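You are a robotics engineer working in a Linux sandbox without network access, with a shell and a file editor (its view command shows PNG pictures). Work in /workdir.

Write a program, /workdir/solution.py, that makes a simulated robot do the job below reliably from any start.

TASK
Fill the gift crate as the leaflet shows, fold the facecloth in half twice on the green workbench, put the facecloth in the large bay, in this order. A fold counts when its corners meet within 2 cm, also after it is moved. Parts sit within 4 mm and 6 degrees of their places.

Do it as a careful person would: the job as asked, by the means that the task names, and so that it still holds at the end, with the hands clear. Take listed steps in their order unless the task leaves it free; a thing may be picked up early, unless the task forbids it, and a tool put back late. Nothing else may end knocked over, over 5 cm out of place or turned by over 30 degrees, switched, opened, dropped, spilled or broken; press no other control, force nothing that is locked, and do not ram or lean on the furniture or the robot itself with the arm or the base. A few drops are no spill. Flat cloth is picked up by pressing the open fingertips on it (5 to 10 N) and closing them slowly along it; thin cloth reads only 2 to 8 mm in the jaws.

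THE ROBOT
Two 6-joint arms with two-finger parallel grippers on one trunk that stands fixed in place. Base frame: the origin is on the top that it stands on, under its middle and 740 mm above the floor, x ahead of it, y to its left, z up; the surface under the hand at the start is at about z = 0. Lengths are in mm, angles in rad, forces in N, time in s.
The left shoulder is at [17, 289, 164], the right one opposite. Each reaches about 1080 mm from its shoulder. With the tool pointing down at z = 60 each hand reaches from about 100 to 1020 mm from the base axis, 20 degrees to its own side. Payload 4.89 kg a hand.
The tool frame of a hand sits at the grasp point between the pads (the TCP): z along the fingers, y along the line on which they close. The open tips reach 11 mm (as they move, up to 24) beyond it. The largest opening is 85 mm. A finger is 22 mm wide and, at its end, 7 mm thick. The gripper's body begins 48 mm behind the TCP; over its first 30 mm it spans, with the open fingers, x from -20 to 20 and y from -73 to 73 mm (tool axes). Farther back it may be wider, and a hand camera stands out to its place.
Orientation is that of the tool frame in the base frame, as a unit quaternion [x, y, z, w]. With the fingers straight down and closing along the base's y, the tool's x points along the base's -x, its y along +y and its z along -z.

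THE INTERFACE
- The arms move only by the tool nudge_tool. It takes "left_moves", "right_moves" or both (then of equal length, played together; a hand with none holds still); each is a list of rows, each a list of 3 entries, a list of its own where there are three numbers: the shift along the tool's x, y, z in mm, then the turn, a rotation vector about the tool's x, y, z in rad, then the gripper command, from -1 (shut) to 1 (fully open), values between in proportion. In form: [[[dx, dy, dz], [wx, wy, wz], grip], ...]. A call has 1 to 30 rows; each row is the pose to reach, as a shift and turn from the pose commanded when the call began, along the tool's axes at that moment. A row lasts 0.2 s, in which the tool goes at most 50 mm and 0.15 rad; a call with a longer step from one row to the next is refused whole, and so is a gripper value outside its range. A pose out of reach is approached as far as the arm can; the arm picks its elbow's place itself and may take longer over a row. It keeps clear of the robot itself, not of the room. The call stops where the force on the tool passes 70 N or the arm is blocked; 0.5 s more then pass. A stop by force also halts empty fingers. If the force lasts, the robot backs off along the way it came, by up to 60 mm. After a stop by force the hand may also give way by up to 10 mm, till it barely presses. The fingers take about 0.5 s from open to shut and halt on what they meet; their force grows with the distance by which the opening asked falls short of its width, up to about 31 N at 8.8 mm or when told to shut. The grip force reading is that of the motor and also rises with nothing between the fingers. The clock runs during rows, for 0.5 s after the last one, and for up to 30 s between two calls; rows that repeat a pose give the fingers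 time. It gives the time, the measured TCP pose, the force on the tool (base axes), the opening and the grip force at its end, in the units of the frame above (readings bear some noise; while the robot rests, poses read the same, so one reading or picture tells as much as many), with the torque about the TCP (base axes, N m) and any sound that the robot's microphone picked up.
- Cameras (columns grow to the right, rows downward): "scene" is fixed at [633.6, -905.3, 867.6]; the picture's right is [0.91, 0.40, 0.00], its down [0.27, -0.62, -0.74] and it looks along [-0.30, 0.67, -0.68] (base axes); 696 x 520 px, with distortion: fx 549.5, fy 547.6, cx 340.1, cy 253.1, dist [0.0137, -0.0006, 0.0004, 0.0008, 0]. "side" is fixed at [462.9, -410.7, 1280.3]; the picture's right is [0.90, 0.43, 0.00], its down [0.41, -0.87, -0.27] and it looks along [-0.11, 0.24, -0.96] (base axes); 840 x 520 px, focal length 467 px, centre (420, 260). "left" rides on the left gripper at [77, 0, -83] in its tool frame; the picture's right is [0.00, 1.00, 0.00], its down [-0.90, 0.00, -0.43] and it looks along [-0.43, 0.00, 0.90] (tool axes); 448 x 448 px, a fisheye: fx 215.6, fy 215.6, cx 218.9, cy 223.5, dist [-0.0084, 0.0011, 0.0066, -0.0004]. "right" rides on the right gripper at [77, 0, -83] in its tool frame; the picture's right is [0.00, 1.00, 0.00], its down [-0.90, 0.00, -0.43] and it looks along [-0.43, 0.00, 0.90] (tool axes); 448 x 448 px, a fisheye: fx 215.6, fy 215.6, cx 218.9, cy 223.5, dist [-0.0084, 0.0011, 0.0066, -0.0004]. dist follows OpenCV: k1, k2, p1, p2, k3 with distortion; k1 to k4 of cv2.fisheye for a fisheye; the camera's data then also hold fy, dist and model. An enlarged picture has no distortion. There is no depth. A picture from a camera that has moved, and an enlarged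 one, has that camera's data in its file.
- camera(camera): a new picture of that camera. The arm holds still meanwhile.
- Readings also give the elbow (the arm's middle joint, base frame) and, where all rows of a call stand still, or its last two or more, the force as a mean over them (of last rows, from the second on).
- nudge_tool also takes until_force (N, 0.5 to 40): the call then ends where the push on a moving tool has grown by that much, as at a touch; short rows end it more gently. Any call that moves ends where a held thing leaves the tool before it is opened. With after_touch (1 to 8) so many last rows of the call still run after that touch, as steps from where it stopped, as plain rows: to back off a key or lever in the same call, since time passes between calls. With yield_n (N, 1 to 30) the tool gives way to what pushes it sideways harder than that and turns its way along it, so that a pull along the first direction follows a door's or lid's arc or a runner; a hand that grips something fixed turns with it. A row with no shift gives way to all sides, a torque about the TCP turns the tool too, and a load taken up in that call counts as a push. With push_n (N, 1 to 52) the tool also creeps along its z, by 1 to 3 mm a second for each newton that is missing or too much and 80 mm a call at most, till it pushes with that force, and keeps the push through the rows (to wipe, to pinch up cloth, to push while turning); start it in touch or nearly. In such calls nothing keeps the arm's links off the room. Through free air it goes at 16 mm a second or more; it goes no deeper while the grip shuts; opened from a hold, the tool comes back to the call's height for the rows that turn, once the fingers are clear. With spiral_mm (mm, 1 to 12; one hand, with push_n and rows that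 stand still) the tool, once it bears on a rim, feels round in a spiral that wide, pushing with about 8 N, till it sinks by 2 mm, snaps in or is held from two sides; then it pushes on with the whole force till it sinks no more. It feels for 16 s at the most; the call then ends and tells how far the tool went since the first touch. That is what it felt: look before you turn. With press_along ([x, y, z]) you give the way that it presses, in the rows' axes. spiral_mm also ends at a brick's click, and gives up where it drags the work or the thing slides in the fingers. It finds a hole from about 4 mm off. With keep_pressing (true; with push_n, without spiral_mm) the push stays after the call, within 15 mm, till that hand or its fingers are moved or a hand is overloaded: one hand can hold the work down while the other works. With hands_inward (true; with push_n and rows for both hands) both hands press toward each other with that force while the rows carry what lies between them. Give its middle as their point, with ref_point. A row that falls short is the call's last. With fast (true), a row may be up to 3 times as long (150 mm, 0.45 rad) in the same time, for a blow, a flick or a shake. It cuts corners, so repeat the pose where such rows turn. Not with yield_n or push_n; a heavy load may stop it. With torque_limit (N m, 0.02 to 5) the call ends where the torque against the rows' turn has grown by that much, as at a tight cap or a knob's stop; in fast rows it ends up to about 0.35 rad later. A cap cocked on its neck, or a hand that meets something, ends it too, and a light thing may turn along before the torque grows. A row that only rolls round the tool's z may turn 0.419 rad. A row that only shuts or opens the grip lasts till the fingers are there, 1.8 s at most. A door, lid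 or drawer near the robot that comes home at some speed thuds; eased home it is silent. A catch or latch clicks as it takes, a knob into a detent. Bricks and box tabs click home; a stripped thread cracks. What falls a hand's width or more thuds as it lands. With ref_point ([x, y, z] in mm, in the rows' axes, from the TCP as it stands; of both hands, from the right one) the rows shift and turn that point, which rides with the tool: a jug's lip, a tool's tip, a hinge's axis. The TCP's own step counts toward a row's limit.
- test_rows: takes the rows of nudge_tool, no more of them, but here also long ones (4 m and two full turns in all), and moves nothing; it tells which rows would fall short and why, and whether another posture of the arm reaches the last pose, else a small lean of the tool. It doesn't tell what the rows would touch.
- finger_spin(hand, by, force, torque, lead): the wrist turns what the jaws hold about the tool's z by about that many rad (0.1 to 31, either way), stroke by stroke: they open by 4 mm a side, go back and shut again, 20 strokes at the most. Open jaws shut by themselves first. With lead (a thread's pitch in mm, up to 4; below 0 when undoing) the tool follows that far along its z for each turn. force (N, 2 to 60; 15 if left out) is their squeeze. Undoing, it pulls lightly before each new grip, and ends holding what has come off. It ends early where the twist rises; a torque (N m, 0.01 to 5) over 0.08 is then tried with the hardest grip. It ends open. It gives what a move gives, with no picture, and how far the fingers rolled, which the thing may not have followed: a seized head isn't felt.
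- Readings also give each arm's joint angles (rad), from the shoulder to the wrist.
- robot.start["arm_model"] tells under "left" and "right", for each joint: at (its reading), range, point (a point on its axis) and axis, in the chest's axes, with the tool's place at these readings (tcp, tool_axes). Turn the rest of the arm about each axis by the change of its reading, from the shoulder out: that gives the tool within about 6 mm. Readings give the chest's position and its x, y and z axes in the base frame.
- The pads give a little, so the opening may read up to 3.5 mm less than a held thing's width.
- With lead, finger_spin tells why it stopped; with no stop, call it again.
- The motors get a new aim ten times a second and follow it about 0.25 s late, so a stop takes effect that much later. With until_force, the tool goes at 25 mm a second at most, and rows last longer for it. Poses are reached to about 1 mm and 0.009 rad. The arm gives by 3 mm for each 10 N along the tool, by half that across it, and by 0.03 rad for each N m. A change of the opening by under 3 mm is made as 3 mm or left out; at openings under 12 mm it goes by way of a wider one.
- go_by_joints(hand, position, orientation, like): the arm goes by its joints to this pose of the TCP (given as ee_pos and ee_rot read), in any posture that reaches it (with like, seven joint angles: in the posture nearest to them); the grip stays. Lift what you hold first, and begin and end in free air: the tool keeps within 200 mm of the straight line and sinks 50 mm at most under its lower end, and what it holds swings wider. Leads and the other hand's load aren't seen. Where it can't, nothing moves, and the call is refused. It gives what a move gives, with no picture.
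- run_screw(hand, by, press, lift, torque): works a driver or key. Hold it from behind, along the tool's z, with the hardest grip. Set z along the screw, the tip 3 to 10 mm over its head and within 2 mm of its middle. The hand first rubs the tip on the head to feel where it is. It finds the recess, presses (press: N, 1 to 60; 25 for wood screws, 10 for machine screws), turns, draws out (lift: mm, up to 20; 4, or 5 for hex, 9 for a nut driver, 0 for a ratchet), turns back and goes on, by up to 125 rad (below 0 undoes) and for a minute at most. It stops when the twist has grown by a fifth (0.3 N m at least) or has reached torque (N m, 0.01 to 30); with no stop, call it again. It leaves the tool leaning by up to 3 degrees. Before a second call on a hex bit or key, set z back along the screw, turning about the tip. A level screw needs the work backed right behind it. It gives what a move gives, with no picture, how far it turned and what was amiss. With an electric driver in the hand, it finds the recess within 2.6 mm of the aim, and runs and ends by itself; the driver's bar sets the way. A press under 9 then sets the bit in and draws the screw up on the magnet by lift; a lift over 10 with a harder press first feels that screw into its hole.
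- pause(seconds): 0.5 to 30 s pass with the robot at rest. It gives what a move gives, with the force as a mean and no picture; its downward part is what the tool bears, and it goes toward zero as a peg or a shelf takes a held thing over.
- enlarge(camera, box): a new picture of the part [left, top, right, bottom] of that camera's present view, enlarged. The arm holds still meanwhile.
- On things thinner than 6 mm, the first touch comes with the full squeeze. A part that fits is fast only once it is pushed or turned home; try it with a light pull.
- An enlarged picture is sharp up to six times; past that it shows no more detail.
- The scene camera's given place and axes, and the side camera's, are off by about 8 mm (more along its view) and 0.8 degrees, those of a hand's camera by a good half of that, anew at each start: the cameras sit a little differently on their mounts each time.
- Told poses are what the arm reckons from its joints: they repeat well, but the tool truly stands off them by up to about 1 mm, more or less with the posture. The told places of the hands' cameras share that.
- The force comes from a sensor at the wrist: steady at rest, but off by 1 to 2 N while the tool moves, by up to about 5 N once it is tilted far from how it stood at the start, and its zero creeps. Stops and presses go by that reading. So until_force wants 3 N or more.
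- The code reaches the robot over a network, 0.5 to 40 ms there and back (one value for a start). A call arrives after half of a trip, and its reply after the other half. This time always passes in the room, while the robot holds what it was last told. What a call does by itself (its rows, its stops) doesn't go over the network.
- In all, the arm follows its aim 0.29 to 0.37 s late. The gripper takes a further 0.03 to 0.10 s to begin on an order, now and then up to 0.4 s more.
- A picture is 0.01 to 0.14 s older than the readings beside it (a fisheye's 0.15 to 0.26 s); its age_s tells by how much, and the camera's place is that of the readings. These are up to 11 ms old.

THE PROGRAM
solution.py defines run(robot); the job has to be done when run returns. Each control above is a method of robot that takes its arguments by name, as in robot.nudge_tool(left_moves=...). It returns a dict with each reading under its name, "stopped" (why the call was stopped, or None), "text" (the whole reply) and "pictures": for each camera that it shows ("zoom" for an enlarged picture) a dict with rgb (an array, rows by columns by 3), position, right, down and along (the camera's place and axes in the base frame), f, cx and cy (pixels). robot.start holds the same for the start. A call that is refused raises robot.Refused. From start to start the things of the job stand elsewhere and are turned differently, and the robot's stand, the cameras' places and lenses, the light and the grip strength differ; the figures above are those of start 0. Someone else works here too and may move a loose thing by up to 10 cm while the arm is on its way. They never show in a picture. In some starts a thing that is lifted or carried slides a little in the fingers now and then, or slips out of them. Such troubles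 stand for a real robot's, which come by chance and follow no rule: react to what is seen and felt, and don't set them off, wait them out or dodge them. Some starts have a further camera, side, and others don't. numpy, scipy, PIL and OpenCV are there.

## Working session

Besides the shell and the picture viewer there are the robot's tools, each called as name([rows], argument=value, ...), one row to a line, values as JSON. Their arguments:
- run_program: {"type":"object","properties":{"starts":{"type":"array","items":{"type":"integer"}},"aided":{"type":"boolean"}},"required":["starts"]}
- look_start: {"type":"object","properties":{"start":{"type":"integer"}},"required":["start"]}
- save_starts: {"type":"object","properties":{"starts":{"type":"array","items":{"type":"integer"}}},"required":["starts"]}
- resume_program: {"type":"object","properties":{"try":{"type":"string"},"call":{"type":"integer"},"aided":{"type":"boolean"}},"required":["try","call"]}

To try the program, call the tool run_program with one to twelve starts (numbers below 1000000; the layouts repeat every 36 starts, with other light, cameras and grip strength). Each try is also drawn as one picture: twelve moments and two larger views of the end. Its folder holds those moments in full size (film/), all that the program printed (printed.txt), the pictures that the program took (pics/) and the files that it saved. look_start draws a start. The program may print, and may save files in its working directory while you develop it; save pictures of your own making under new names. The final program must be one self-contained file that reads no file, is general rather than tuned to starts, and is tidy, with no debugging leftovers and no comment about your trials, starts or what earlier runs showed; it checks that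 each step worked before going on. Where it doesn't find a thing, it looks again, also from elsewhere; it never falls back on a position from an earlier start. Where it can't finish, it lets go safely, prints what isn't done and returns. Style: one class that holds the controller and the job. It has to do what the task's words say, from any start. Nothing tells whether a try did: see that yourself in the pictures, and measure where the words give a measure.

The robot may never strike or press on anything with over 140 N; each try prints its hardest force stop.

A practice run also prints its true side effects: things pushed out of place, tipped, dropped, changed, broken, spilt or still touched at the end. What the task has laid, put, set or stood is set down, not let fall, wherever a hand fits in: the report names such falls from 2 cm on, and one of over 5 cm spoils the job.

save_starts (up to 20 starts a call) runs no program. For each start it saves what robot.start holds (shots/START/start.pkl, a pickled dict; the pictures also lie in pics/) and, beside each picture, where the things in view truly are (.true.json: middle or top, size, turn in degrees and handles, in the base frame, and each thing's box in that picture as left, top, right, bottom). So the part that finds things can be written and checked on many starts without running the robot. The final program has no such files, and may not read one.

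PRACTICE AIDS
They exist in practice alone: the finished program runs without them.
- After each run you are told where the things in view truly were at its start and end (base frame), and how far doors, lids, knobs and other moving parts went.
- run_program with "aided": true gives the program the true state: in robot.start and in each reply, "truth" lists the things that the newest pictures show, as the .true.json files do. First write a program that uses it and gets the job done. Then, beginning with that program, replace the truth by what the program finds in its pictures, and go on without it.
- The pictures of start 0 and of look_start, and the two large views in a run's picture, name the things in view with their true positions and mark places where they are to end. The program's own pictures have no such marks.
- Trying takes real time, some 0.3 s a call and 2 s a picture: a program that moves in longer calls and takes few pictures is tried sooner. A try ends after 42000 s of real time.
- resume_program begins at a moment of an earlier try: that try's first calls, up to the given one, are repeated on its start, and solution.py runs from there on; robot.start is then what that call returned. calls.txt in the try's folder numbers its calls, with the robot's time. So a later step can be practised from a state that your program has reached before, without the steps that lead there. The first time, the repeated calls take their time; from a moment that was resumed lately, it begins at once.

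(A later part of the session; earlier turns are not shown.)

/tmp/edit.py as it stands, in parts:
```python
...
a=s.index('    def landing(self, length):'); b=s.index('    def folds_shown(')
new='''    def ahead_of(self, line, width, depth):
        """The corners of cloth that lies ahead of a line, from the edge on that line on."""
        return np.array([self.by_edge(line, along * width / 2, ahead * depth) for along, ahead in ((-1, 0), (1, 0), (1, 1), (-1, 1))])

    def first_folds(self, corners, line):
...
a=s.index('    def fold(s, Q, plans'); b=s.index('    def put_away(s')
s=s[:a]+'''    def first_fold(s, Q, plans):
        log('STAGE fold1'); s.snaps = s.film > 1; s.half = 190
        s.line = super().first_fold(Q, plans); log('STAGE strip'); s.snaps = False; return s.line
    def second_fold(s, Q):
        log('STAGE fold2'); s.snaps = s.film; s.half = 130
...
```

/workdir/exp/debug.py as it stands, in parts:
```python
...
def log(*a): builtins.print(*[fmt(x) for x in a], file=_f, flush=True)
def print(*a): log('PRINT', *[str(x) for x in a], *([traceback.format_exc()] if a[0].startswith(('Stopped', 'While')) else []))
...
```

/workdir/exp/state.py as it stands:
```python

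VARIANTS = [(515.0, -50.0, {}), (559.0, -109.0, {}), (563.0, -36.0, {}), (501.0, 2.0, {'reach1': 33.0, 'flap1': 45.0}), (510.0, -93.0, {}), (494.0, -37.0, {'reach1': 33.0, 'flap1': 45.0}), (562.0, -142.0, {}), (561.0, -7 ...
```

run_program(starts=[20,27,40,41,42,43,44,45,46,47], aided=true)

```text
start 20: the program ran to its end; ended at 2731 s after 2070 calls; force stops 1, the hardest at 93 N; side effects: none; picture: runs/056_start20/film.png
truly, at the start (base frame, mm): pine gift crate middle [507.0, -56.0, 20.0], turned 91.0 degrees; long divider middle [500.0, -233.0, 26.0], turned 180.0 degrees; short divider middle [599.0, -290.0, 26.0], turned 90.0 degrees; short divider middle [533.0, -290.0, 26.0], turned 90.0 degrees; short divider middle [467.0, -290.0, 26.0], turned 90.0 degrees; short divider middle [401.0, -290.0, 26.0], turned 90.0 degrees; pink serum bottle middle [697.0, -359.0, 19.0], turned 92.0 degrees; teal toner flask middle [236.0, -476.0, 48.0], turned 33.0 degrees; orange sun lotion bottle middle [566.0, -494.0, 43.0], turned 138.0 degrees; purple night cream jar middle [434.0, -431.0, 36.0], turned 44.0 degrees; blue cleanser bottle middle [550.0, -360.0, 47.0], turned -180.0 degrees; facecloth middle [453.0, 341.0, 26.0], its own corners [[423.0, 279.0, 3.0], [501.0, 338.0, 3.0], [479.0, 498.0, 3.0], [408.0, 271.0, 3.0]], 28% lying open; green workbench top [300.0, 30.0, 0.0], turned 90.0 degrees; large bay top [534.0, -55.0, 5.0], turned 91.0 degrees; board of gift parts middle [500.0, -330.0, 8.0], turned 90.0 degrees
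truly, at the end (base frame, mm): pine gift crate middle [488.0, -45.0, 20.0], turned 89.0 degrees; long divider middle [417.0, -45.0, 23.0], turned -91.0 degrees; short divider middle [392.0, -20.0, 23.0], turned 180.0 degrees; short divider middle [573.0, -150.0, 7.0], turned -3.0 degrees; short divider middle [391.0, -70.0, 23.0], turned 180.0 degrees; short divider middle [391.0, -95.0, 7.0], turned -180.0 degrees; pink serum bottle middle [531.0, -32.0, 24.0], turned -126.0 degrees; teal toner flask middle [236.0, -476.0, 48.0], turned 33.0 degrees; orange sun lotion bottle middle [578.0, -495.0, 43.0], turned 152.0 degrees; purple night cream jar middle [552.0, 32.0, 33.0], turned -46.0 degrees; blue cleanser bottle middle [548.0, -354.0, 47.0], turned -133.0 degrees; facecloth middle [453.0, 341.0, 26.0], its own corners [[423.0, 279.0, 3.0], [501.0, 338.0, 3.0], [479.0, 498.0, 3.0], [408.0, 271.0, 3.0]], 28% lying open; green workbench top [300.0, 30.0, 0.0], turned 90.0 degrees; large bay top [515.0, -45.0, 5.0], turned 89.0 degrees; board of gift parts middle [500.0, -330.0, 8.0], turned 90.0 degrees

start 27: the program ran to its end; ended at 1542 s after 1040 calls; force stops 0; side effects: none; picture: runs/056_start27/film.png
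truly, at the start (base frame, mm): pine gift crate middle [566.0, 8.0, 20.0], turned 79.0 degrees; long divider middle [550.0, -183.0, 26.0], turned 180.0 degrees; short divider middle [649.0, -240.0, 26.0], turned 90.0 degrees; short divider middle [583.0, -240.0, 26.0], turned 90.0 degrees; short divider middle [517.0, -240.0, 26.0], turned 90.0 degrees; short divider middle [451.0, -240.0, 26.0], turned 90.0 degrees; pink serum bottle middle [721.0, -348.0, 42.0], turned 18.0 degrees; teal toner flask middle [470.0, -387.0, 56.0], turned 104.0 degrees; orange sun lotion bottle middle [519.0, -299.0, 51.0], turned 103.0 degrees; purple night cream jar middle [637.0, -453.0, 28.0], turned 173.0 degrees; blue cleanser bottle middle [600.0, -310.0, 47.0], turned 180.0 degrees; facecloth middle [498.0, 372.0, 25.0], its own corners [[482.0, 307.0, 3.0], [551.0, 383.0, 3.0], [478.0, 514.0, 3.0], [460.0, 291.0, 3.0]], 29% lying open; green workbench top [350.0, 80.0, 0.0], turned 90.0 degrees; large bay top [593.0, 3.0, 5.0], turned 79.0 degrees; board of gift parts middle [550.0, -280.0, 8.0], turned 90.0 degrees
truly, at the end (base frame, mm): pine gift crate middle [565.0, 9.0, 20.0], turned 79.0 degrees; long divider middle [494.0, 23.0, 23.0], turned -101.0 degrees; short divider middle [455.0, -46.0, 23.0], turned -11.0 degrees; short divider middle [465.0, 3.0, 23.0], turned -11.0 degrees; short divider middle [561.0, -82.0, 7.0], turned 34.0 degrees; short divider middle [475.0, 52.0, 23.0], turned 169.0 degrees; pink serum bottle middle [452.0, -70.0, 47.0], turned 95.0 degrees; teal toner flask middle [457.0, -22.0, 53.0], turned -95.0 degrees; orange sun lotion bottle middle [470.0, 27.0, 48.0], turned 155.0 degrees; purple night cream jar middle [480.0, 77.0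, 33.0], turned -88.0 degrees; blue cleanser bottle middle [489.0, 125.0, 44.0], turned -155.0 degrees; facecloth middle [498.0, 372.0, 25.0], its own corners [[482.0, 307.0, 3.0], [551.0, 383.0, 3.0], [478.0, 514.0, 3.0], [460.0, 291.0, 3.0]], 29% lying open; green workbench top [350.0, 80.0, 0.0], turned 90.0 degrees; large bay top [591.0, 3.0, 5.0], turned 79.0 degrees

start 40: the program ran to its end; ended at 1342 s after 882 calls; force stops 1, the hardest at 83 N; side effects: none; picture: runs/056_start40/film.png
truly, at the start (base frame, mm): pine gift crate middle [554.0, 58.0, 20.0], turned 89.0 degrees; long divider middle [550.0, -133.0, 26.0], turned 180.0 degrees; short divider middle [649.0, -190.0, 26.0], turned 90.0 degrees; short divider middle [583.0, -190.0, 26.0], turned 90.0 degrees; short divider middle [517.0, -190.0, 26.0], turned 90.0 degrees; short divider middle [451.0, -190.0, 26.0], turned 90.0 degrees; pink serum bottle middle [519.0, -401.0, 42.0], turned 133.0 degrees; teal toner flask middle [665.0, -301.0, 56.0], turned 161.0 degrees; orange sun lotion bottle middle [650.0, -413.0, 43.0], turned -71.0 degrees; purple night cream jar middle [316.0, -283.0, 28.0], turned 38.0 degrees; blue cleanser bottle middle [600.0, -260.0, 47.0], turned -180.0 degrees; facecloth middle [523.0, 447.0, 25.0], its own corners [[507.0, 375.0, 3.0], [570.0, 452.0, 3.0], [510.0, 599.0, 3.0], [492.0, 371.0, 3.0]], 29% lying open; green workbench top [350.0, 130.0, 0.0], turned 90.0 degrees; large bay top [581.0, 57.0, 5.0], turned 89.0 degrees; board of gift parts middle [550.0, -230.0, 8.0], turned 90.0 degrees; gift set leaflet middle [235.0, 39.0, 133.0], turned 82.0 degrees
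truly, at the end (base frame, mm): pine gift crate middle [554.0, 64.0, 20.0], turned 88.0 degrees; long divider middle [481.0, 65.0, 23.0], turned -92.0 degrees; short divider middle [455.0, 41.0, 23.0], turned 178.0 degrees; short divider middle [546.0, -92.0, 2.0], turned -35.0 degrees; short divider middle [457.0, 91.0, 23.0], turned -2.0 degrees; short divider middle [454.0, -8.0, 23.0], turned -2.0 degrees; pink serum bottle middle [455.0, -34.0, 47.0], turned 175.0 degrees; teal toner flask middle [456.0, 17.0, 53.0], turned 85.0 degrees; orange sun lotion bottle middle [457.0, 67.0, 48.0], turned 34.0 degrees; purple night cream jar middle [458.0, 116.0, 33.0], turned 126.0 degrees; blue cleanser bottle middle [459.0, 166.0, 44.0], turned -159.0 degrees; facecloth middle [523.0, 447.0, 25.0], its own corners [[507.0, 375.0, 3.0], [570.0, 452.0, 3.0], [510.0, 599.0, 3.0], [492.0, 371.0, 3.0]], 29% lying open; green workbench top [350.0, 130.0, 0.0], turned 90.0 degrees; large bay top [581.0, 63.0, 5.0], turned 88.0 degrees

start 41: the program ran to its end; ended at 1606 s after 1074 calls; force stops 0; side effects: gift orange was dropped, not set down; gift purple was dropped, not set down; gift teal was dropped, not set down; picture: runs/056_start41/film.png
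truly, at the start (base frame, mm): pine gift crate middle [563.0, 11.0, 20.0], turned 85.0 degrees; long divider middle [573.0, -150.0, 6.0], turned -180.0 degrees; short divider middle [649.0, -240.0, 26.0], turned 90.0 degrees; short divider middle [583.0, -240.0, 26.0], turned 90.0 degrees; short divider middle [517.0, -240.0, 26.0], turned 90.0 degrees; short divider middle [451.0, -240.0, 26.0], turned 90.0 degrees; pink serum bottle middle [522.0, -456.0, 19.0], turned 2.0 degrees; teal toner flask middle [378.0, -285.0, 48.0], turned 164.0 degrees; orange sun lotion bottle middle [691.0, -449.0, 43.0], turned -2.0 degrees; purple night cream jar middle [352.0, -376.0, 28.0], turned -89.0 degrees; blue cleanser bottle middle [600.0, -310.0, 47.0], turned 180.0 degrees; facecloth middle [534.0, 371.0, 26.0], its own corners [[511.0, 305.0, 3.0], [582.0, 380.0, 3.0], [539.0, 527.0, 3.0], [499.0, 303.0, 3.0]], 28% lying open; green workbench top [350.0, 80.0, 0.0], turned 90.0 degrees; large bay top [589.0, 9.0, 5.0], turned 85.0 degrees; board of gift parts middle [550.0, -280.0, 8.0], turned 90.0 degrees; gift set leaflet middle [222.0, -21.0, 133.0], turned 85.0 degrees
truly, at the end (base frame, mm): pine gift crate middle [561.0, 10.0, 20.0], turned 86.0 degrees; long divider middle [489.0, 16.0, 23.0], turned 86.0 degrees; short divider middle [470.0, 92.0, 23.0], turned -4.0 degrees; short divider middle [459.0, -57.0, 23.0], turned -4.0 degrees; short divider middle [466.0, 42.0, 23.0], turned -4.0 degrees; short divider middle [462.0, -7.0, 23.0], turned -4.0 degrees; pink serum bottle middle [461.0, -81.0, 47.0], turned -32.0 degrees; teal toner flask middle [463.0, -32.0, 53.0], turned 102.0 degrees; orange sun lotion bottle middle [466.0, 17.0, 48.0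], turned -159.0 degrees; purple night cream jar middle [470.0, 67.0, 33.0], turned -132.0 degrees; blue cleanser bottle middle [473.0, 116.0, 44.0], turned 147.0 degrees; facecloth middle [534.0, 371.0, 26.0], its own corners [[511.0, 305.0, 3.0], [582.0, 380.0, 3.0], [539.0, 527.0, 3.0], [499.0, 303.0, 3.0]], 28% lying open; green workbench top [350.0, 80.0, 0.0], turned 90.0 degrees; large bay top [588.0, 8.0, 5.0], turned 86.0 degrees

start 42: the program ran to its end; ended at 1901 s after 1200 calls; force stops 13, the hardest at 123 N; side effects: none; picture: runs/056_start42/film.png
truly, at the start (base frame, mm): pine gift crate middle [504.0, -104.0, 20.0], turned 86.0 degrees; long divider middle [500.0, -283.0, 26.0], turned 180.0 degrees; short divider middle [599.0, -340.0, 26.0], turned 90.0 degrees; short divider middle [533.0, -340.0, 26.0], turned 90.0 degrees; short divider middle [467.0, -340.0, 26.0], turned 90.0 degrees; short divider middle [401.0, -340.0, 26.0], turned 90.0 degrees; pink serum bottle middle [668.0, -370.0, 42.0], turned 120.0 degrees; teal toner flask middle [323.0, -400.0, 48.0], turned 125.0 degrees; orange sun lotion bottle middle [521.0, -542.0, 43.0], turned 10.0 degrees; purple night cream jar middle [624.0, -565.0, 28.0], turned 119.0 degrees; blue cleanser bottle middle [550.0, -410.0, 47.0], turned -180.0 degrees; facecloth middle [479.0, 242.0, 26.0], its own corners [[452.0, 177.0, 3.0], [529.0, 251.0, 3.0], [489.0, 392.0, 3.0], [441.0, 177.0, 3.0]], 27% lying open; green workbench top [300.0, -20.0, 0.0], turned 90.0 degrees; large bay top [531.0, -105.0, 5.0], turned 86.0 degrees
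truly, at the end (base frame, mm): pine gift crate middle [505.0, -103.0, 20.0], turned 86.0 degrees; long divider middle [434.0, -98.0, 23.0], turned 86.0 degrees; short divider middle [406.0, -122.0, 23.0], turned -4.0 degrees; short divider middle [409.0, -85.0, 7.0], turned 83.0 degrees; short divider middle [403.0, -172.0, 23.0], turned 176.0 degrees; short divider middle [415.0, -130.0, 43.0], turned -68.0 degrees; pink serum bottle middle [412.0, -441.0, 27.0], turned 98.0 degrees; teal toner flask middle [563.0, -173.0, 53.0], turned 168.0 degrees; orange sun lotion bottle middle [564.0, -107.0, 48.0], turned 12.0 degrees; purple night cream jar middle [563.0, -413.0, 36.0], turned 116.0 degrees; blue cleanser bottle middle [574.0, -48.0, 44.0], turned -179.0 degrees; facecloth middle [479.0, 242.0, 26.0], its own corners [[452.0, 177.0, 3.0], [529.0, 251.0, 3.0], [489.0, 392.0, 3.0], [441.0, 177.0, 3.0]], 27% lying open; green workbench top [300.0, -20.0, 0.0], turned 90.0 degrees; large bay top [532.0, -105.0, 5.0], turned 86.0 degrees; board of gift parts middle [499.0, -380.0, 8.0], turned 90.0 degrees

start 43: the program ran to its end; ended at 1883 s after 1310 calls; force stops 0; side effects: none; picture: runs/056_start43/film.png
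truly, at the start (base frame, mm): pine gift crate middle [570.0, 10.0, 20.0], turned 92.0 degrees; long divider middle [727.0, -286.0, 18.0], turned 84.0 degrees; short divider middle [649.0, -240.0, 26.0], turned 90.0 degrees; short divider middle [583.0, -240.0, 26.0], turned 90.0 degrees; short divider middle [517.0, -240.0, 26.0], turned 90.0 degrees; short divider middle [451.0, -240.0, 26.0], turned 90.0 degrees; pink serum bottle middle [340.0, -444.0, 42.0], turned 54.0 degrees; teal toner flask middle [310.0, -355.0, 48.0], turned -76.0 degrees; orange sun lotion bottle middle [673.0, -312.0, 51.0], turned -95.0 degrees; purple night cream jar middle [609.0, -380.0, 36.0], turned 4.0 degrees; blue cleanser bottle middle [600.0, -310.0, 47.0], turned 180.0 degrees; facecloth middle [551.0, 316.0, 25.0], its own corners [[522.0, 258.0, 3.0], [604.0, 315.0, 3.0], [568.0, 466.0, 3.0], [501.0, 255.0, 3.0]], 29% lying open; green workbench top [350.0, 80.0, 0.0], turned 90.0 degrees; large bay top [597.0, 11.0, 5.0], turned 92.0 degrees; board of gift parts middle [550.0, -280.0, 8.0], turned 90.0 degrees; gift set leaflet middle [220.0, -20.0, 133.0], turned 79.0 degrees
truly, at the end (base frame, mm): pine gift crate middle [575.0, 9.0, 20.0], turned 93.0 degrees; long divider middle [503.0, 5.0, 23.0], turned 93.0 degrees; short divider middle [477.0, 29.0, 23.0], turned 3.0 degrees; short divider middle [480.0, -22.0, 23.0], turned -176.0 degrees; short divider middle [482.0, -71.0, 27.0], turned 3.0 degrees; short divider middle [480.0, -59.0, 7.0], turned 102.0 degrees; pink serum bottle middle [340.0, -444.0, 42.0], turned 54.0 degrees; teal toner flask middle [635.0, 13.0, 53.0], turned 62.0 degrees; orange sun lotion bottle middle [632.0, 84.0, 48.0],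 turned -95.0 degrees; purple night cream jar middle [609.0, -380.0, 36.0], turned 4.0 degrees; blue cleanser bottle middle [641.0, -56.0, 44.0], turned -90.0 degrees; facecloth middle [551.0, 316.0, 25.0], its own corners [[522.0, 258.0, 3.0], [604.0, 315.0, 3.0], [568.0, 466.0, 3.0], [501.0, 255.0, 3.0]], 29% lying open; green workbench top [350.0, 80.0, 0.0], turned 90.0 degrees; large bay top [602.0, 11.0, 5.0], turned 93.0 degrees

start 44: the program ran to its end; ended at 2017 s after 1841 calls; force stops 1, the hardest at 84 N; side effects: gift purple on the floor; picture: runs/056_start44/film.png
truly, at the start (base frame, mm): pine gift crate middle [563.0, -36.0, 20.0], turned 83.0 degrees; long divider middle [550.0, -233.0, 26.0], turned 180.0 degrees; short divider middle [649.0, -290.0, 26.0], turned 90.0 degrees; short divider middle [583.0, -290.0, 26.0], turned 90.0 degrees; short divider middle [517.0, -290.0, 26.0], turned 90.0 degrees; short divider middle [451.0, -290.0, 26.0], turned 90.0 degrees; pink serum bottle middle [583.0, -492.0, 42.0], turned -23.0 degrees; teal toner flask middle [331.0, -470.0, 48.0], turned 88.0 degrees; orange sun lotion bottle middle [682.0, -504.0, 43.0], turned -155.0 degrees; purple night cream jar middle [719.0, -374.0, 28.0], turned -167.0 degrees; blue cleanser bottle middle [600.0, -360.0, 47.0], turned -180.0 degrees; facecloth middle [465.0, 332.0, 26.0], its own corners [[434.0, 271.0, 3.0], [517.0, 334.0, 3.0], [495.0, 487.0, 3.0], [417.0, 268.0, 3.0]], 30% lying open; green workbench top [350.0, 30.0, 0.0], turned 90.0 degrees; large bay top [590.0, -39.0, 5.0], turned 83.0 degrees; board of gift parts middle [550.0, -330.0, 8.0], turned 90.0 degrees; gift set leaflet middle [212.0, -115.0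, 133.0], turned 86.0 degrees
truly, at the end (base frame, mm): pine gift crate middle [544.0, -72.0, 20.0], turned 90.0 degrees; long divider middle [472.0, -73.0, 23.0], turned -90.0 degrees; short divider middle [447.0, 3.0, 23.0], turned 0.0 degrees; short divider middle [448.0, -112.0, 7.0], turned -93.0 degrees; short divider middle [447.0, -148.0, 23.0], turned 0.0 degrees; short divider middle [447.0, -47.0, 23.0], turned 180.0 degrees; pink serum bottle middle [448.0, -174.0, 47.0], turned 89.0 degrees; teal toner flask middle [485.0, -355.0, 56.0], turned 157.0 degrees; orange sun lotion bottle middle [682.0, -504.0, 43.0], turned -155.0 degrees; purple night cream jar middle [1323.0, -335.0, -719.0], turned -95.0 degrees; blue cleanser bottle middle [595.0, -372.0, 47.0], turned -176.0 degrees; facecloth middle [465.0, 332.0, 26.0], its own corners [[434.0, 271.0, 3.0], [517.0, 334.0, 3.0], [495.0, 487.0, 3.0], [417.0, 268.0, 3.0]], 30% lying open; green workbench top [350.0, 30.0, 0.0], turned 90.0 degrees; large bay top [571.0, -72.0, 5.0], turned 90.0 degrees; board of gift parts middle [550.0, -330.0, 8.0], turned 90.0 degrees

start 45: the program ran to its end; ended at 1411 s after 944 calls; force stops 0; side effects: none; picture: runs/056_start45/film.png
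truly, at the start (base frame, mm): pine gift crate middle [501.0, 2.0, 20.0], turned 93.0 degrees; long divider middle [485.0, -146.0, 13.0], turned 3.0 degrees; short divider middle [601.0, -235.0, 26.0], turned 91.0 degrees; short divider middle [535.0, -235.0, 26.0], turned 91.0 degrees; short divider middle [469.0, -236.0, 26.0], turned 91.0 degrees; short divider middle [403.0, -236.0, 26.0], turned 91.0 degrees; pink serum bottle middle [399.0, -454.0, 42.0], turned -111.0 degrees; teal toner flask middle [269.0, -316.0, 48.0], turned -173.0 degrees; orange sun lotion bottle middle [520.0, -465.0, 43.0], turned 135.0 degrees; purple night cream jar middle [630.0, -435.0, 28.0], turned 115.0 degrees; blue cleanser bottle middle [553.0, -305.0, 47.0], turned -179.0 degrees; facecloth middle [430.0, 373.0, 23.0], its own corners [[376.0, 327.0, 3.0], [478.0, 349.0, 3.0], [503.0, 503.0, 3.0], [316.0, 351.0, 3.0]], 32% lying open; green workbench top [300.0, 80.0, 0.0], turned 90.0 degrees; large bay top [528.0, 4.0, 5.0], turned 93.0 degrees; board of gift parts middle [502.0, -275.0, 8.0], turned 91.0 degrees; gift set leaflet middle [198.0, -50.0, 133.0], turned 93.0 degrees
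truly, at the end (base frame, mm): pine gift crate middle [501.0, 4.0, 20.0], turned 93.0 degrees; long divider middle [429.0, 1.0, 23.0], turned -87.0 degrees; short divider middle [403.0, 24.0, 23.0], turned -177.0 degrees; short divider middle [405.0, -25.0, 23.0], turned -177.0 degrees; short divider middle [407.0, -75.0, 23.0], turned 2.0 degrees; short divider middle [400.0, 74.0, 23.0], turned 3.0 degrees; pink serum bottle middle [409.0, -100.0, 47.0], turned 92.0 degrees; teal toner flask middle [407.0, -49.0, 53.0], turned -81.0 degrees; orange sun lotion bottle middle [404.0, -1.0, 48.0], turned 115.0 degrees; purple night cream jar middle [441.0, -307.0, 36.0], turned -59.0 degrees; blue cleanser bottle middle [400.0, 99.0, 44.0], turned 138.0 degrees; facecloth middle [430.0, 373.0, 23.0], its own corners [[376.0, 327.0, 3.0], [478.0, 349.0, 3.0], [503.0, 503.0, 3.0], [316.0, 351.0, 3.0]], 32% lying open; green workbench top [300.0, 80.0, 0.0], turned 90.0 degrees; large bay top [528.0, 6.0, 5.0], turned 93.0 degrees

start 46: the program ran to its end; ended at 3265 s after 2181 calls; force stops 1, the hardest at 75 N; side effects: none; picture: runs/056_start46/film.png
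truly, at the start (base frame, mm): pine gift crate middle [568.0, -4.0, 20.0], turned 92.0 degrees; long divider middle [550.0, -183.0, 26.0], turned 180.0 degrees; short divider middle [649.0, -240.0, 26.0], turned 90.0 degrees; short divider middle [583.0, -240.0, 26.0], turned 90.0 degrees; short divider middle [517.0, -240.0, 26.0], turned 90.0 degrees; short divider middle [451.0, -240.0, 26.0], turned 90.0 degrees; pink serum bottle middle [309.0, -291.0, 42.0], turned -103.0 degrees; teal toner flask middle [353.0, -440.0, 48.0], turned -94.0 degrees; orange sun lotion bottle middle [530.0, -466.0, 20.0], turned 177.0 degrees; purple night cream jar middle [456.0, -443.0, 21.0], turned -1.0 degrees; blue cleanser bottle middle [600.0, -310.0, 47.0], turned 180.0 degrees; facecloth middle [581.0, 328.0, 23.0], its own corners [[520.0, 277.0, 3.0], [619.0, 304.0, 3.0], [641.0, 460.0, 3.0], [464.0, 312.0, 3.0]], 31% lying open; green workbench top [350.0, 80.0, 0.0], turned 90.0 degrees; large bay top [595.0, -3.0, 5.0], turned 92.0 degrees; board of gift parts middle [550.0, -280.0, 8.0], turned 90.0 degrees; gift set leaflet middle [227.0, -20.0, 133.0], turned 71.0 degrees
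truly, at the end (base frame, mm): pine gift crate middle [552.0, -6.0, 20.0], turned 90.0 degrees; long divider middle [481.0, -6.0, 23.0], turned 90.0 degrees; short divider middle [455.0, -32.0, 23.0], turned 0.0 degrees; short divider middle [455.0, 19.0, 23.0], turned -180.0 degrees; short divider middle [456.0, -82.0, 23.0], turned 1.0 degrees; short divider middle [456.0, -103.0, 19.0], turned 0.0 degrees; pink serum bottle middle [603.0, -14.0, 47.0], turned 122.0 degrees; teal toner flask middle [353.0, -440.0, 48.0], turned -94.0 degrees; orange sun lotion bottle middle [530.0, -466.0, 20.0], turned 177.0 degrees; purple night cream jar middle [603.0, 52.0, 26.0], turned -57.0 degrees; blue cleanser bottle middle [607.0, -69.0, 24.0], turned 62.0 degrees; facecloth middle [581.0, 328.0, 23.0], its own corners [[520.0, 277.0, 3.0], [619.0, 304.0, 3.0], [641.0, 460.0, 3.0], [464.0, 312.0, 3.0]], 31% lying open; green workbench top [350.0, 80.0, 0.0], turned 90.0 degrees; large bay top [579.0, -6.0, 5.0], turned 90.0 degrees; board of gift parts middle [550.0, -280.0, 8.0], turned 90.0 degrees

start 47: the program ran to its end; ended at 1606 s after 1169 calls; force stops 0; side effects: gift teal on the floor; picture: runs/056_start47/film.png
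truly, at the start (base frame, mm): pine gift crate middle [510.0, -93.0, 20.0], turned 95.0 degrees; long divider middle [500.0, -283.0, 26.0], turned 180.0 degrees; short divider middle [599.0, -340.0, 26.0], turned 90.0 degrees; short divider middle [533.0, -340.0, 26.0], turned 90.0 degrees; short divider middle [467.0, -340.0, 26.0], turned 90.0 degrees; short divider middle [401.0, -340.0, 26.0], turned 90.0 degrees; pink serum bottle middle [658.0, -358.0, 42.0], turned -135.0 degrees; teal toner flask middle [465.0, -574.0, 20.0], turned 0.0 degrees; orange sun lotion bottle middle [287.0, -401.0, 20.0], turned -86.0 degrees; purple night cream jar middle [374.0, -485.0, 36.0], turned 116.0 degrees; blue cleanser bottle middle [550.0, -410.0, 47.0], turned -180.0 degrees; facecloth middle [451.0, 310.0, 26.0], its own corners [[427.0, 243.0, 3.0], [502.0, 316.0, 3.0], [451.0, 466.0, 3.0], [414.0, 241.0, 3.0]], 28% lying open; green workbench top [300.0, -20.0, 0.0], turned 90.0 degrees; large bay top [537.0, -91.0, 5.0], turned 95.0 degrees; gift set leaflet middle [188.0, -118.0, 133.0], turned 96.0 degrees; board of gift parts middle [500.0, -380.0, 8.0], turned 90.0 degrees
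truly, at the end (base frame, mm): pine gift crate middle [508.0, -92.0, 20.0], turned 95.0 degrees; long divider middle [436.0, -99.0, 23.0], turned 95.0 degrees; short divider middle [413.0, -127.0, 23.0], turned 5.0 degrees; short divider middle [409.0, -76.0, 23.0], turned 5.0 degrees; short divider middle [418.0, -176.0, 23.0], turned -175.0 degrees; short divider middle [404.0, -27.0, 23.0], turned -175.0 degrees; pink serum bottle middle [422.0, -201.0, 47.0], turned -2.0 degrees; teal toner flask middle [256.0, -692.0, -720.0], turned -138.0 degrees; orange sun lotion bottle middle [412.0, -101.0, 48.0], turned 30.0 degrees; purple night cream jar middle [407.0, -52.0, 33.0], turned -120.0 degrees; blue cleanser bottle middle [403.0, -2.0, 44.0], turned -55.0 degrees; facecloth middle [451.0, 310.0, 26.0], its own corners [[427.0, 243.0, 3.0], [502.0, 316.0, 3.0], [451.0, 466.0, 3.0], [414.0, 241.0, 3.0]], 28% lying open; green workbench top [300.0, -20.0, 0.0], turned 90.0 degrees; large bay top [535.0, -89.0, 5.0], turned 95.0 degrees; board of gift parts middle [500.0, -380.0, 8.0], turned 90.0 degrees
```

```bash
cd /workdir; cat > tools/dr.py <<'E'
import sys,re,glob,collections
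for f in sorted(glob.glob('/workdir/runs/%s_start*/log.txt'%sys.argv[1])):
    L=open(f).read().split('\n'); print('==',f.split('/')[-2]); d=None; tr=collections.Counter()
    for i,l in enumerate(L):
        if l.startswith('DROP'): d=(i,re.sub(r'\.\d+','',l[l.index('rel')+4:]).replace(' ',''))
        if l.startswith('PRINT Trying'): tr[re.sub(r'the |short divider|long divider|\w+ (bottle|flask|jar)','',l[20:])[:34].strip()]+=1
        if l.startswith(('FILLED','FAILED')):
            k=l.split()
            if k[0]=='FAILED' or sum(tr.values())>2+(d is not None): print('  ',k[0],k[1],k[2][:4],'L%d'%(d[0] if d else i),d and d[1],{a:b for a,b in tr.items() if 'scripted' not in a and not (a.startswith('is not seen') and b==1)})
            elif d: print('   ok',k[1],k[2][:3],d[1])
            d=None; tr=collections.Counter()
E
python3 tools/dr.py 056 | awk '/^   ok/{o=o" |"$2" "$4; next} {if(o)print "   ok",o; o=""; print}' | cut -c1-250
```

```text
== 056_start20
   FAILED short 600. L65 [-96,-75,104] {'right arm was stopped: it cannot g': 1, 'cannot be made out in fingers': 4, 'is no longer where it was seen': 1, 'right arm was stopped: stopped in': 3, 'fingers did not get': 1}
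   FILLED short 766. L346 [-67,-32,202] {'is no longer where it was seen': 1, 'cannot be made out in fingers': 5, 'does not go into its place': 1}
   FILLED short 397. L682 [-62,9,200] {'is no longer where it was seen': 3}
   FAILED short 782. L984 None {'there is no room to take': 2, 'is no longer where it was seen': 6, 'right arm was stopped: it cannot g': 3, 'fingers met something on their way': 1}
== 056_start27
   ok  |short [-76,-197,155] |short [-40,-157,156]
   FILLED short 181. L158 [-78,-160,155] {'is no longer where it was seen': 2, 'fingers met something on their way': 1}
   FAILED short 866. L397 [-69,-24,163] {'there is no room to take': 7, 'is no longer where it was seen': 3}
   ok  |teal [-96,-50,207]
== 056_start40
   ok  |short [-64,-162,157] |short [-32,-135,155] |short [-63,-14,199]
   FAILED short 495. L375 None {'right arm was stopped: stopped in': 3, 'is no longer where it was seen': 4, 'fingers did not get': 1, 'there is no room to take': 1, 'left arm was stopped: stopped in r': 1, 'fingers met something on their way': 2}
   ok  |pink [22,-44,199] |teal [-48,-42,208]
== 056_start41
   FILLED long 180. L48 [-72,-0,199] {'fingers did not get': 2}
   ok  |short [-65,-151,156] |short [-10,-118,155]
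   FILLED short 440. L298 [-81,8,200] {'fingers did not get': 7, 'there is no room to take': 1, 'hands cannot reach each other': 1}
   ok  |short [-97,74,136] |teal [-17,-25,218]
   FILLED orange 217. L497 [32,-223,231] {'is no longer where it was seen': 2, 'fingers did not get': 2}
   ok  |purple [-116,-45,203] |blue [-82,83,200]
== 056_start42
   ok  |long [-57,-29,155] |short [-89,-186,156] |short [-95,-24,104]
   FAILED short 835. L204 [-72,-2,200] {'fingers did not get': 1, 'is no longer where it was seen': 1, 'there is no room to take': 2, 'was not found': 1, 'right arm was stopped: stopped in': 5}
   FAILED short 669. L668 None {'right arm was stopped: stopped in': 11, 'right arm was stopped: it cannot g': 1}
== 056_start43
   ok  |long [117,-220,147]
   FAILED short 485. L95 [-98,-74,105] {'is not seen in its place': 2, 'cannot be made out in fingers': 9}
   FILLED short 228. L337 [-97,-60,155] {'is no longer where it was seen': 2}
   ok  |short [-96,24,135]
   FAILED short 728. L701 None {'is no longer where it was seen': 5, 'there is no room to take': 7}
== 056_start44
   ok  |short [-91,-137,155]
   FAILED short 421. L109 [-96,-23,103] {'cannot be made out in fingers': 3, 'fingers met something on their way': 4, 'right arm was stopped: stopped in': 1, 'is no longer where it was seen': 2}
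   ok  |short [-96,24,105]
   FILLED short 243. L319 [-72,27,202] {'is no longer where it was seen': 2}
   FAILED teal 962. L400 [-164,-434,243] {'is not seen in its place': 2, 'does not go into its place': 9}
== 056_start45
   ok  |long [-55,-5,190] |short [-100,-114,156]
   FILLED short 138. L139 [-66,-78,152] {'is not seen in its place': 2, 'right arm was stopped: stopped in': 1}
   ok  |short [-96,25,135] |short [-57,-7,203] |orange [-92,-29,233]
   FAILED purple 303. L438 [-96,50,166] {'there is no room to take': 1, 'is no longer where it was seen': 5, 'hands cannot reach each other': 3, 'right arm was stopped: stopped in': 1}
   ok  |blue [-71,72,199]
== 056_start46
   ok  |long [-35,-134,156]
   FILLED short 419. L100 [-96,-75,130] {'does not go into its place': 2, 'cannot be made out in fingers': 3}
   ok  |short [-63,-76,157] |short [-59,-16,200]
   FAILED short 1106 L747 None {'there is no room to take': 5, 'is no longer where it was seen': 5, 'right arm was stopped: stopped in': 1, 'left arm was stopped: stopped in r': 1}
   FAILED short 1182 L1086 None {'no clear way for left arm': 1, 'there is no room to take': 8, 'was not found': 1, 'is no longer where it was seen': 2, 'left arm was stopped: stopped in r': 1}
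== 056_start47
   ok  |long [-72,-0,156] |short [-123,-213,156] |short [-34,-169,155] |short [-70,-3,205]
   FILLED short 175. L268 [-79,47,151] {'right arm was stopped: stopped in': 1, 'right arm was stopped: it cannot g': 1}
   ok  |pink [-49,-138,200]
   FAILED teal 476. L460 None {'right arm was stopped: stopped in': 1, 'was not found': 11}
```

```bash
cd /workdir; grep -h "STOP" runs/056_start*/log.txt | grep -v "changed by as much" | cut -c1-70 | sed 's/STOP [0-9]*//' | awk '{$1=$1};1' | cut -c1-40 | sort | uniq -c; for s in 20 40 42 44 46; do grep -n -E "STOP.*(passed|force on the tool passe|70 N|blocked)" runs/056_start$s/log.txt | head -3 | while IFS=: read n rest; do echo "--- s$s L$n"; sed -n "$((n-3)),${n}p" runs/056_start$s/log.txt | awk '{$1=$1};1' | cut -c1-175; done; done
```

```text
      2 the arm was blocked; the commanded pose 
     17 the force on the tool passed its limit a
     17 the held thing left the tool; the comman
--- s20 L226
> withdraw call 465 t 546.4 right ['short', -97.0, -75.0, 0.0] 0
note v163 crate crate@[504.7, -51.9, 0.1] z[-0.002, -0.002, 1.0] yaw-0.6 sup0.95 TRUE [503.0, -53.0, 20.0] yaw 89.0 tilt 0
carried v165 short@[407.9, -128.4, 60.4] z[0.166, -0.002, 0.986] yaw-0.1 sup0.38 moved [1.5, -0.51, 1.32] gap 4.1 TRUE [404.0, -129.0, 54.0] yaw 0.0 tilt 10
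STOP 471 the arm was blocked; the commanded pose is now th [396.3, -128.8, 68.1, -0.01, -0.53, -0.01] [-0.6, 0.0, 0.0]
--- s20 L236
PRINT Trying again: the fingers did not get the short divider
> set_down call 484 t 597.2 right
> back_out call 484 t 597.2 left
STOP 488 the force on the tool passed its limit at 93 N (t [476.3, -391.6, 74.6, 1.38, 0.56, -1.19] [0.5, 0.7, 3.0]
--- s20 L302
> withdraw call 603 t 752.7 right ['short', -97.0, -75.0, 0.0] 0
note v207 crate crate@[508.6, -50.1, 0.3] z[-0.004, -0.001, 1.0] yaw-0.8 sup0.94 TRUE [507.0, -51.0, 20.0] yaw 89.0 tilt 0
carried v209 short@[408.8, -130.7, 55.9] z[0.156, 0.004, 0.988] yaw-0.6 sup0.48 moved [-1.69, -4.76, -2.68] gap 4.1 TRUE [407.0, -126.0, 55.0] yaw 0.0 tilt 10
STOP 609 the arm was blocked; the commanded pose is now th [398.9, -125.7, 64.5, -0.01, -0.55, -0.01] [-1.5, 1.6, -0.2]
--- s40 L244
shut [517.4, -401.3, 90.6, -0.01, 0.0, -0.39] 20.0 [-0.1, -0.2, 0.3]
= right
> set_down call 382 t 528.3 right
STOP 384 the force on the tool passed its limit at 83 N (t [614.8, -13.5, 162.4, -0.01, -0.02, -0.39] [-1.1, -0.9, 5.7]
--- s42 L351
shut [521.0, -540.7, 92.5, -0.0, -0.0, -0.37] 32.3 [-0.1, -0.5, 0.6]
= right
> set_down call 691 t 1039.8 right
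STOP 693 the force on the tool passed its limit at 99 N (t [563.0, -176.3, 187.8, -0.01, -0.02, -0.37] [-0.6, -0.7, 6.4]
--- s42 L365
shut [562.0, -107.0, 94.9, 0.0, -0.0, -0.95] 20.0 [-0.2, -0.3, 1.4]
= right
> set_down call 712 t 1082.7 right
STOP 714 the force on the tool passed its limit at 123 N ( [562.1, -176.8, 181.8, -0.0, -0.01, -0.95] [-0.3, 0.0, 5.7]
--- s42 L388
shut [472.6, -411.2, 98.7, -0.01, 0.0, -0.16] 20.0 [-0.1, -0.3, 0.6]
= right
> set_down call 748 t 1143.3 right
STOP 750 the force on the tool passed its limit at 102 N ( [563.2, -176.6, 181.8, -0.01, -0.02, -0.16] [-1.1, -0.5, 6.1]
--- s44 L184
STOP 322 the force on the tool changed by as much as was a [573.4, -56.8, 211.6, -0.85, -0.85, -0.78] [-3.2, 1.8, -2.4]
PRINT Trying again: the fingers met something on their way to the short divider
> set_down call 322 t 429.3 right
STOP 324 the force on the tool passed its limit at 84 N (t [616.9, -342.8, 92.8, 1.01, 1.02, 0.01] [0.8, -1.9, 1.3]
--- s46 L746
shut [613.1, -7.1, 89.0, -0.0, 0.01, -0.57] 26.9 [-0.4, -0.2, 0.3]
= left
> set_down call 1461 t 2033.3 left
STOP 1463 the force on the tool passed its limit at 75 N (t [615.6, -79.0, 170.3, -0.01, -0.01, -0.58] [-0.7, 0.5, 5.4]
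```

```bash
cd /workdir; ls; wc -l parts/*.py; cat tools/build.sh
```

```text
__pycache__
exp
parts
parts_053
parts_054
parts_055
pics
runs
shots
solution.py
start0
tools
view
    95 parts/00_head.py
   351 parts/10_motion.py
   120 parts/20_camera.py
   175 parts/25_fit.py
   160 parts/27_find.py
   178 parts/30_scene.py
   522 parts/35_parts.py
   708 parts/40_cloth.py
    74 parts/90_job.py
     4 parts/99_run.py
  2387 total
#!/bin/bash
# build.sh [experiment [state]]  -> solution.py
cd /workdir
if [ -n "$1" ]; then cat $(ls parts/*.py | grep -v 99_run) exp/debug.py ${2:+exp/state.py} exp/$1.py > solution.py; else cat parts/*.py | grep -v 'self.report(' > solution.py; fi
python3 -m py_compile solution.py && wc -l solution.py; date
```

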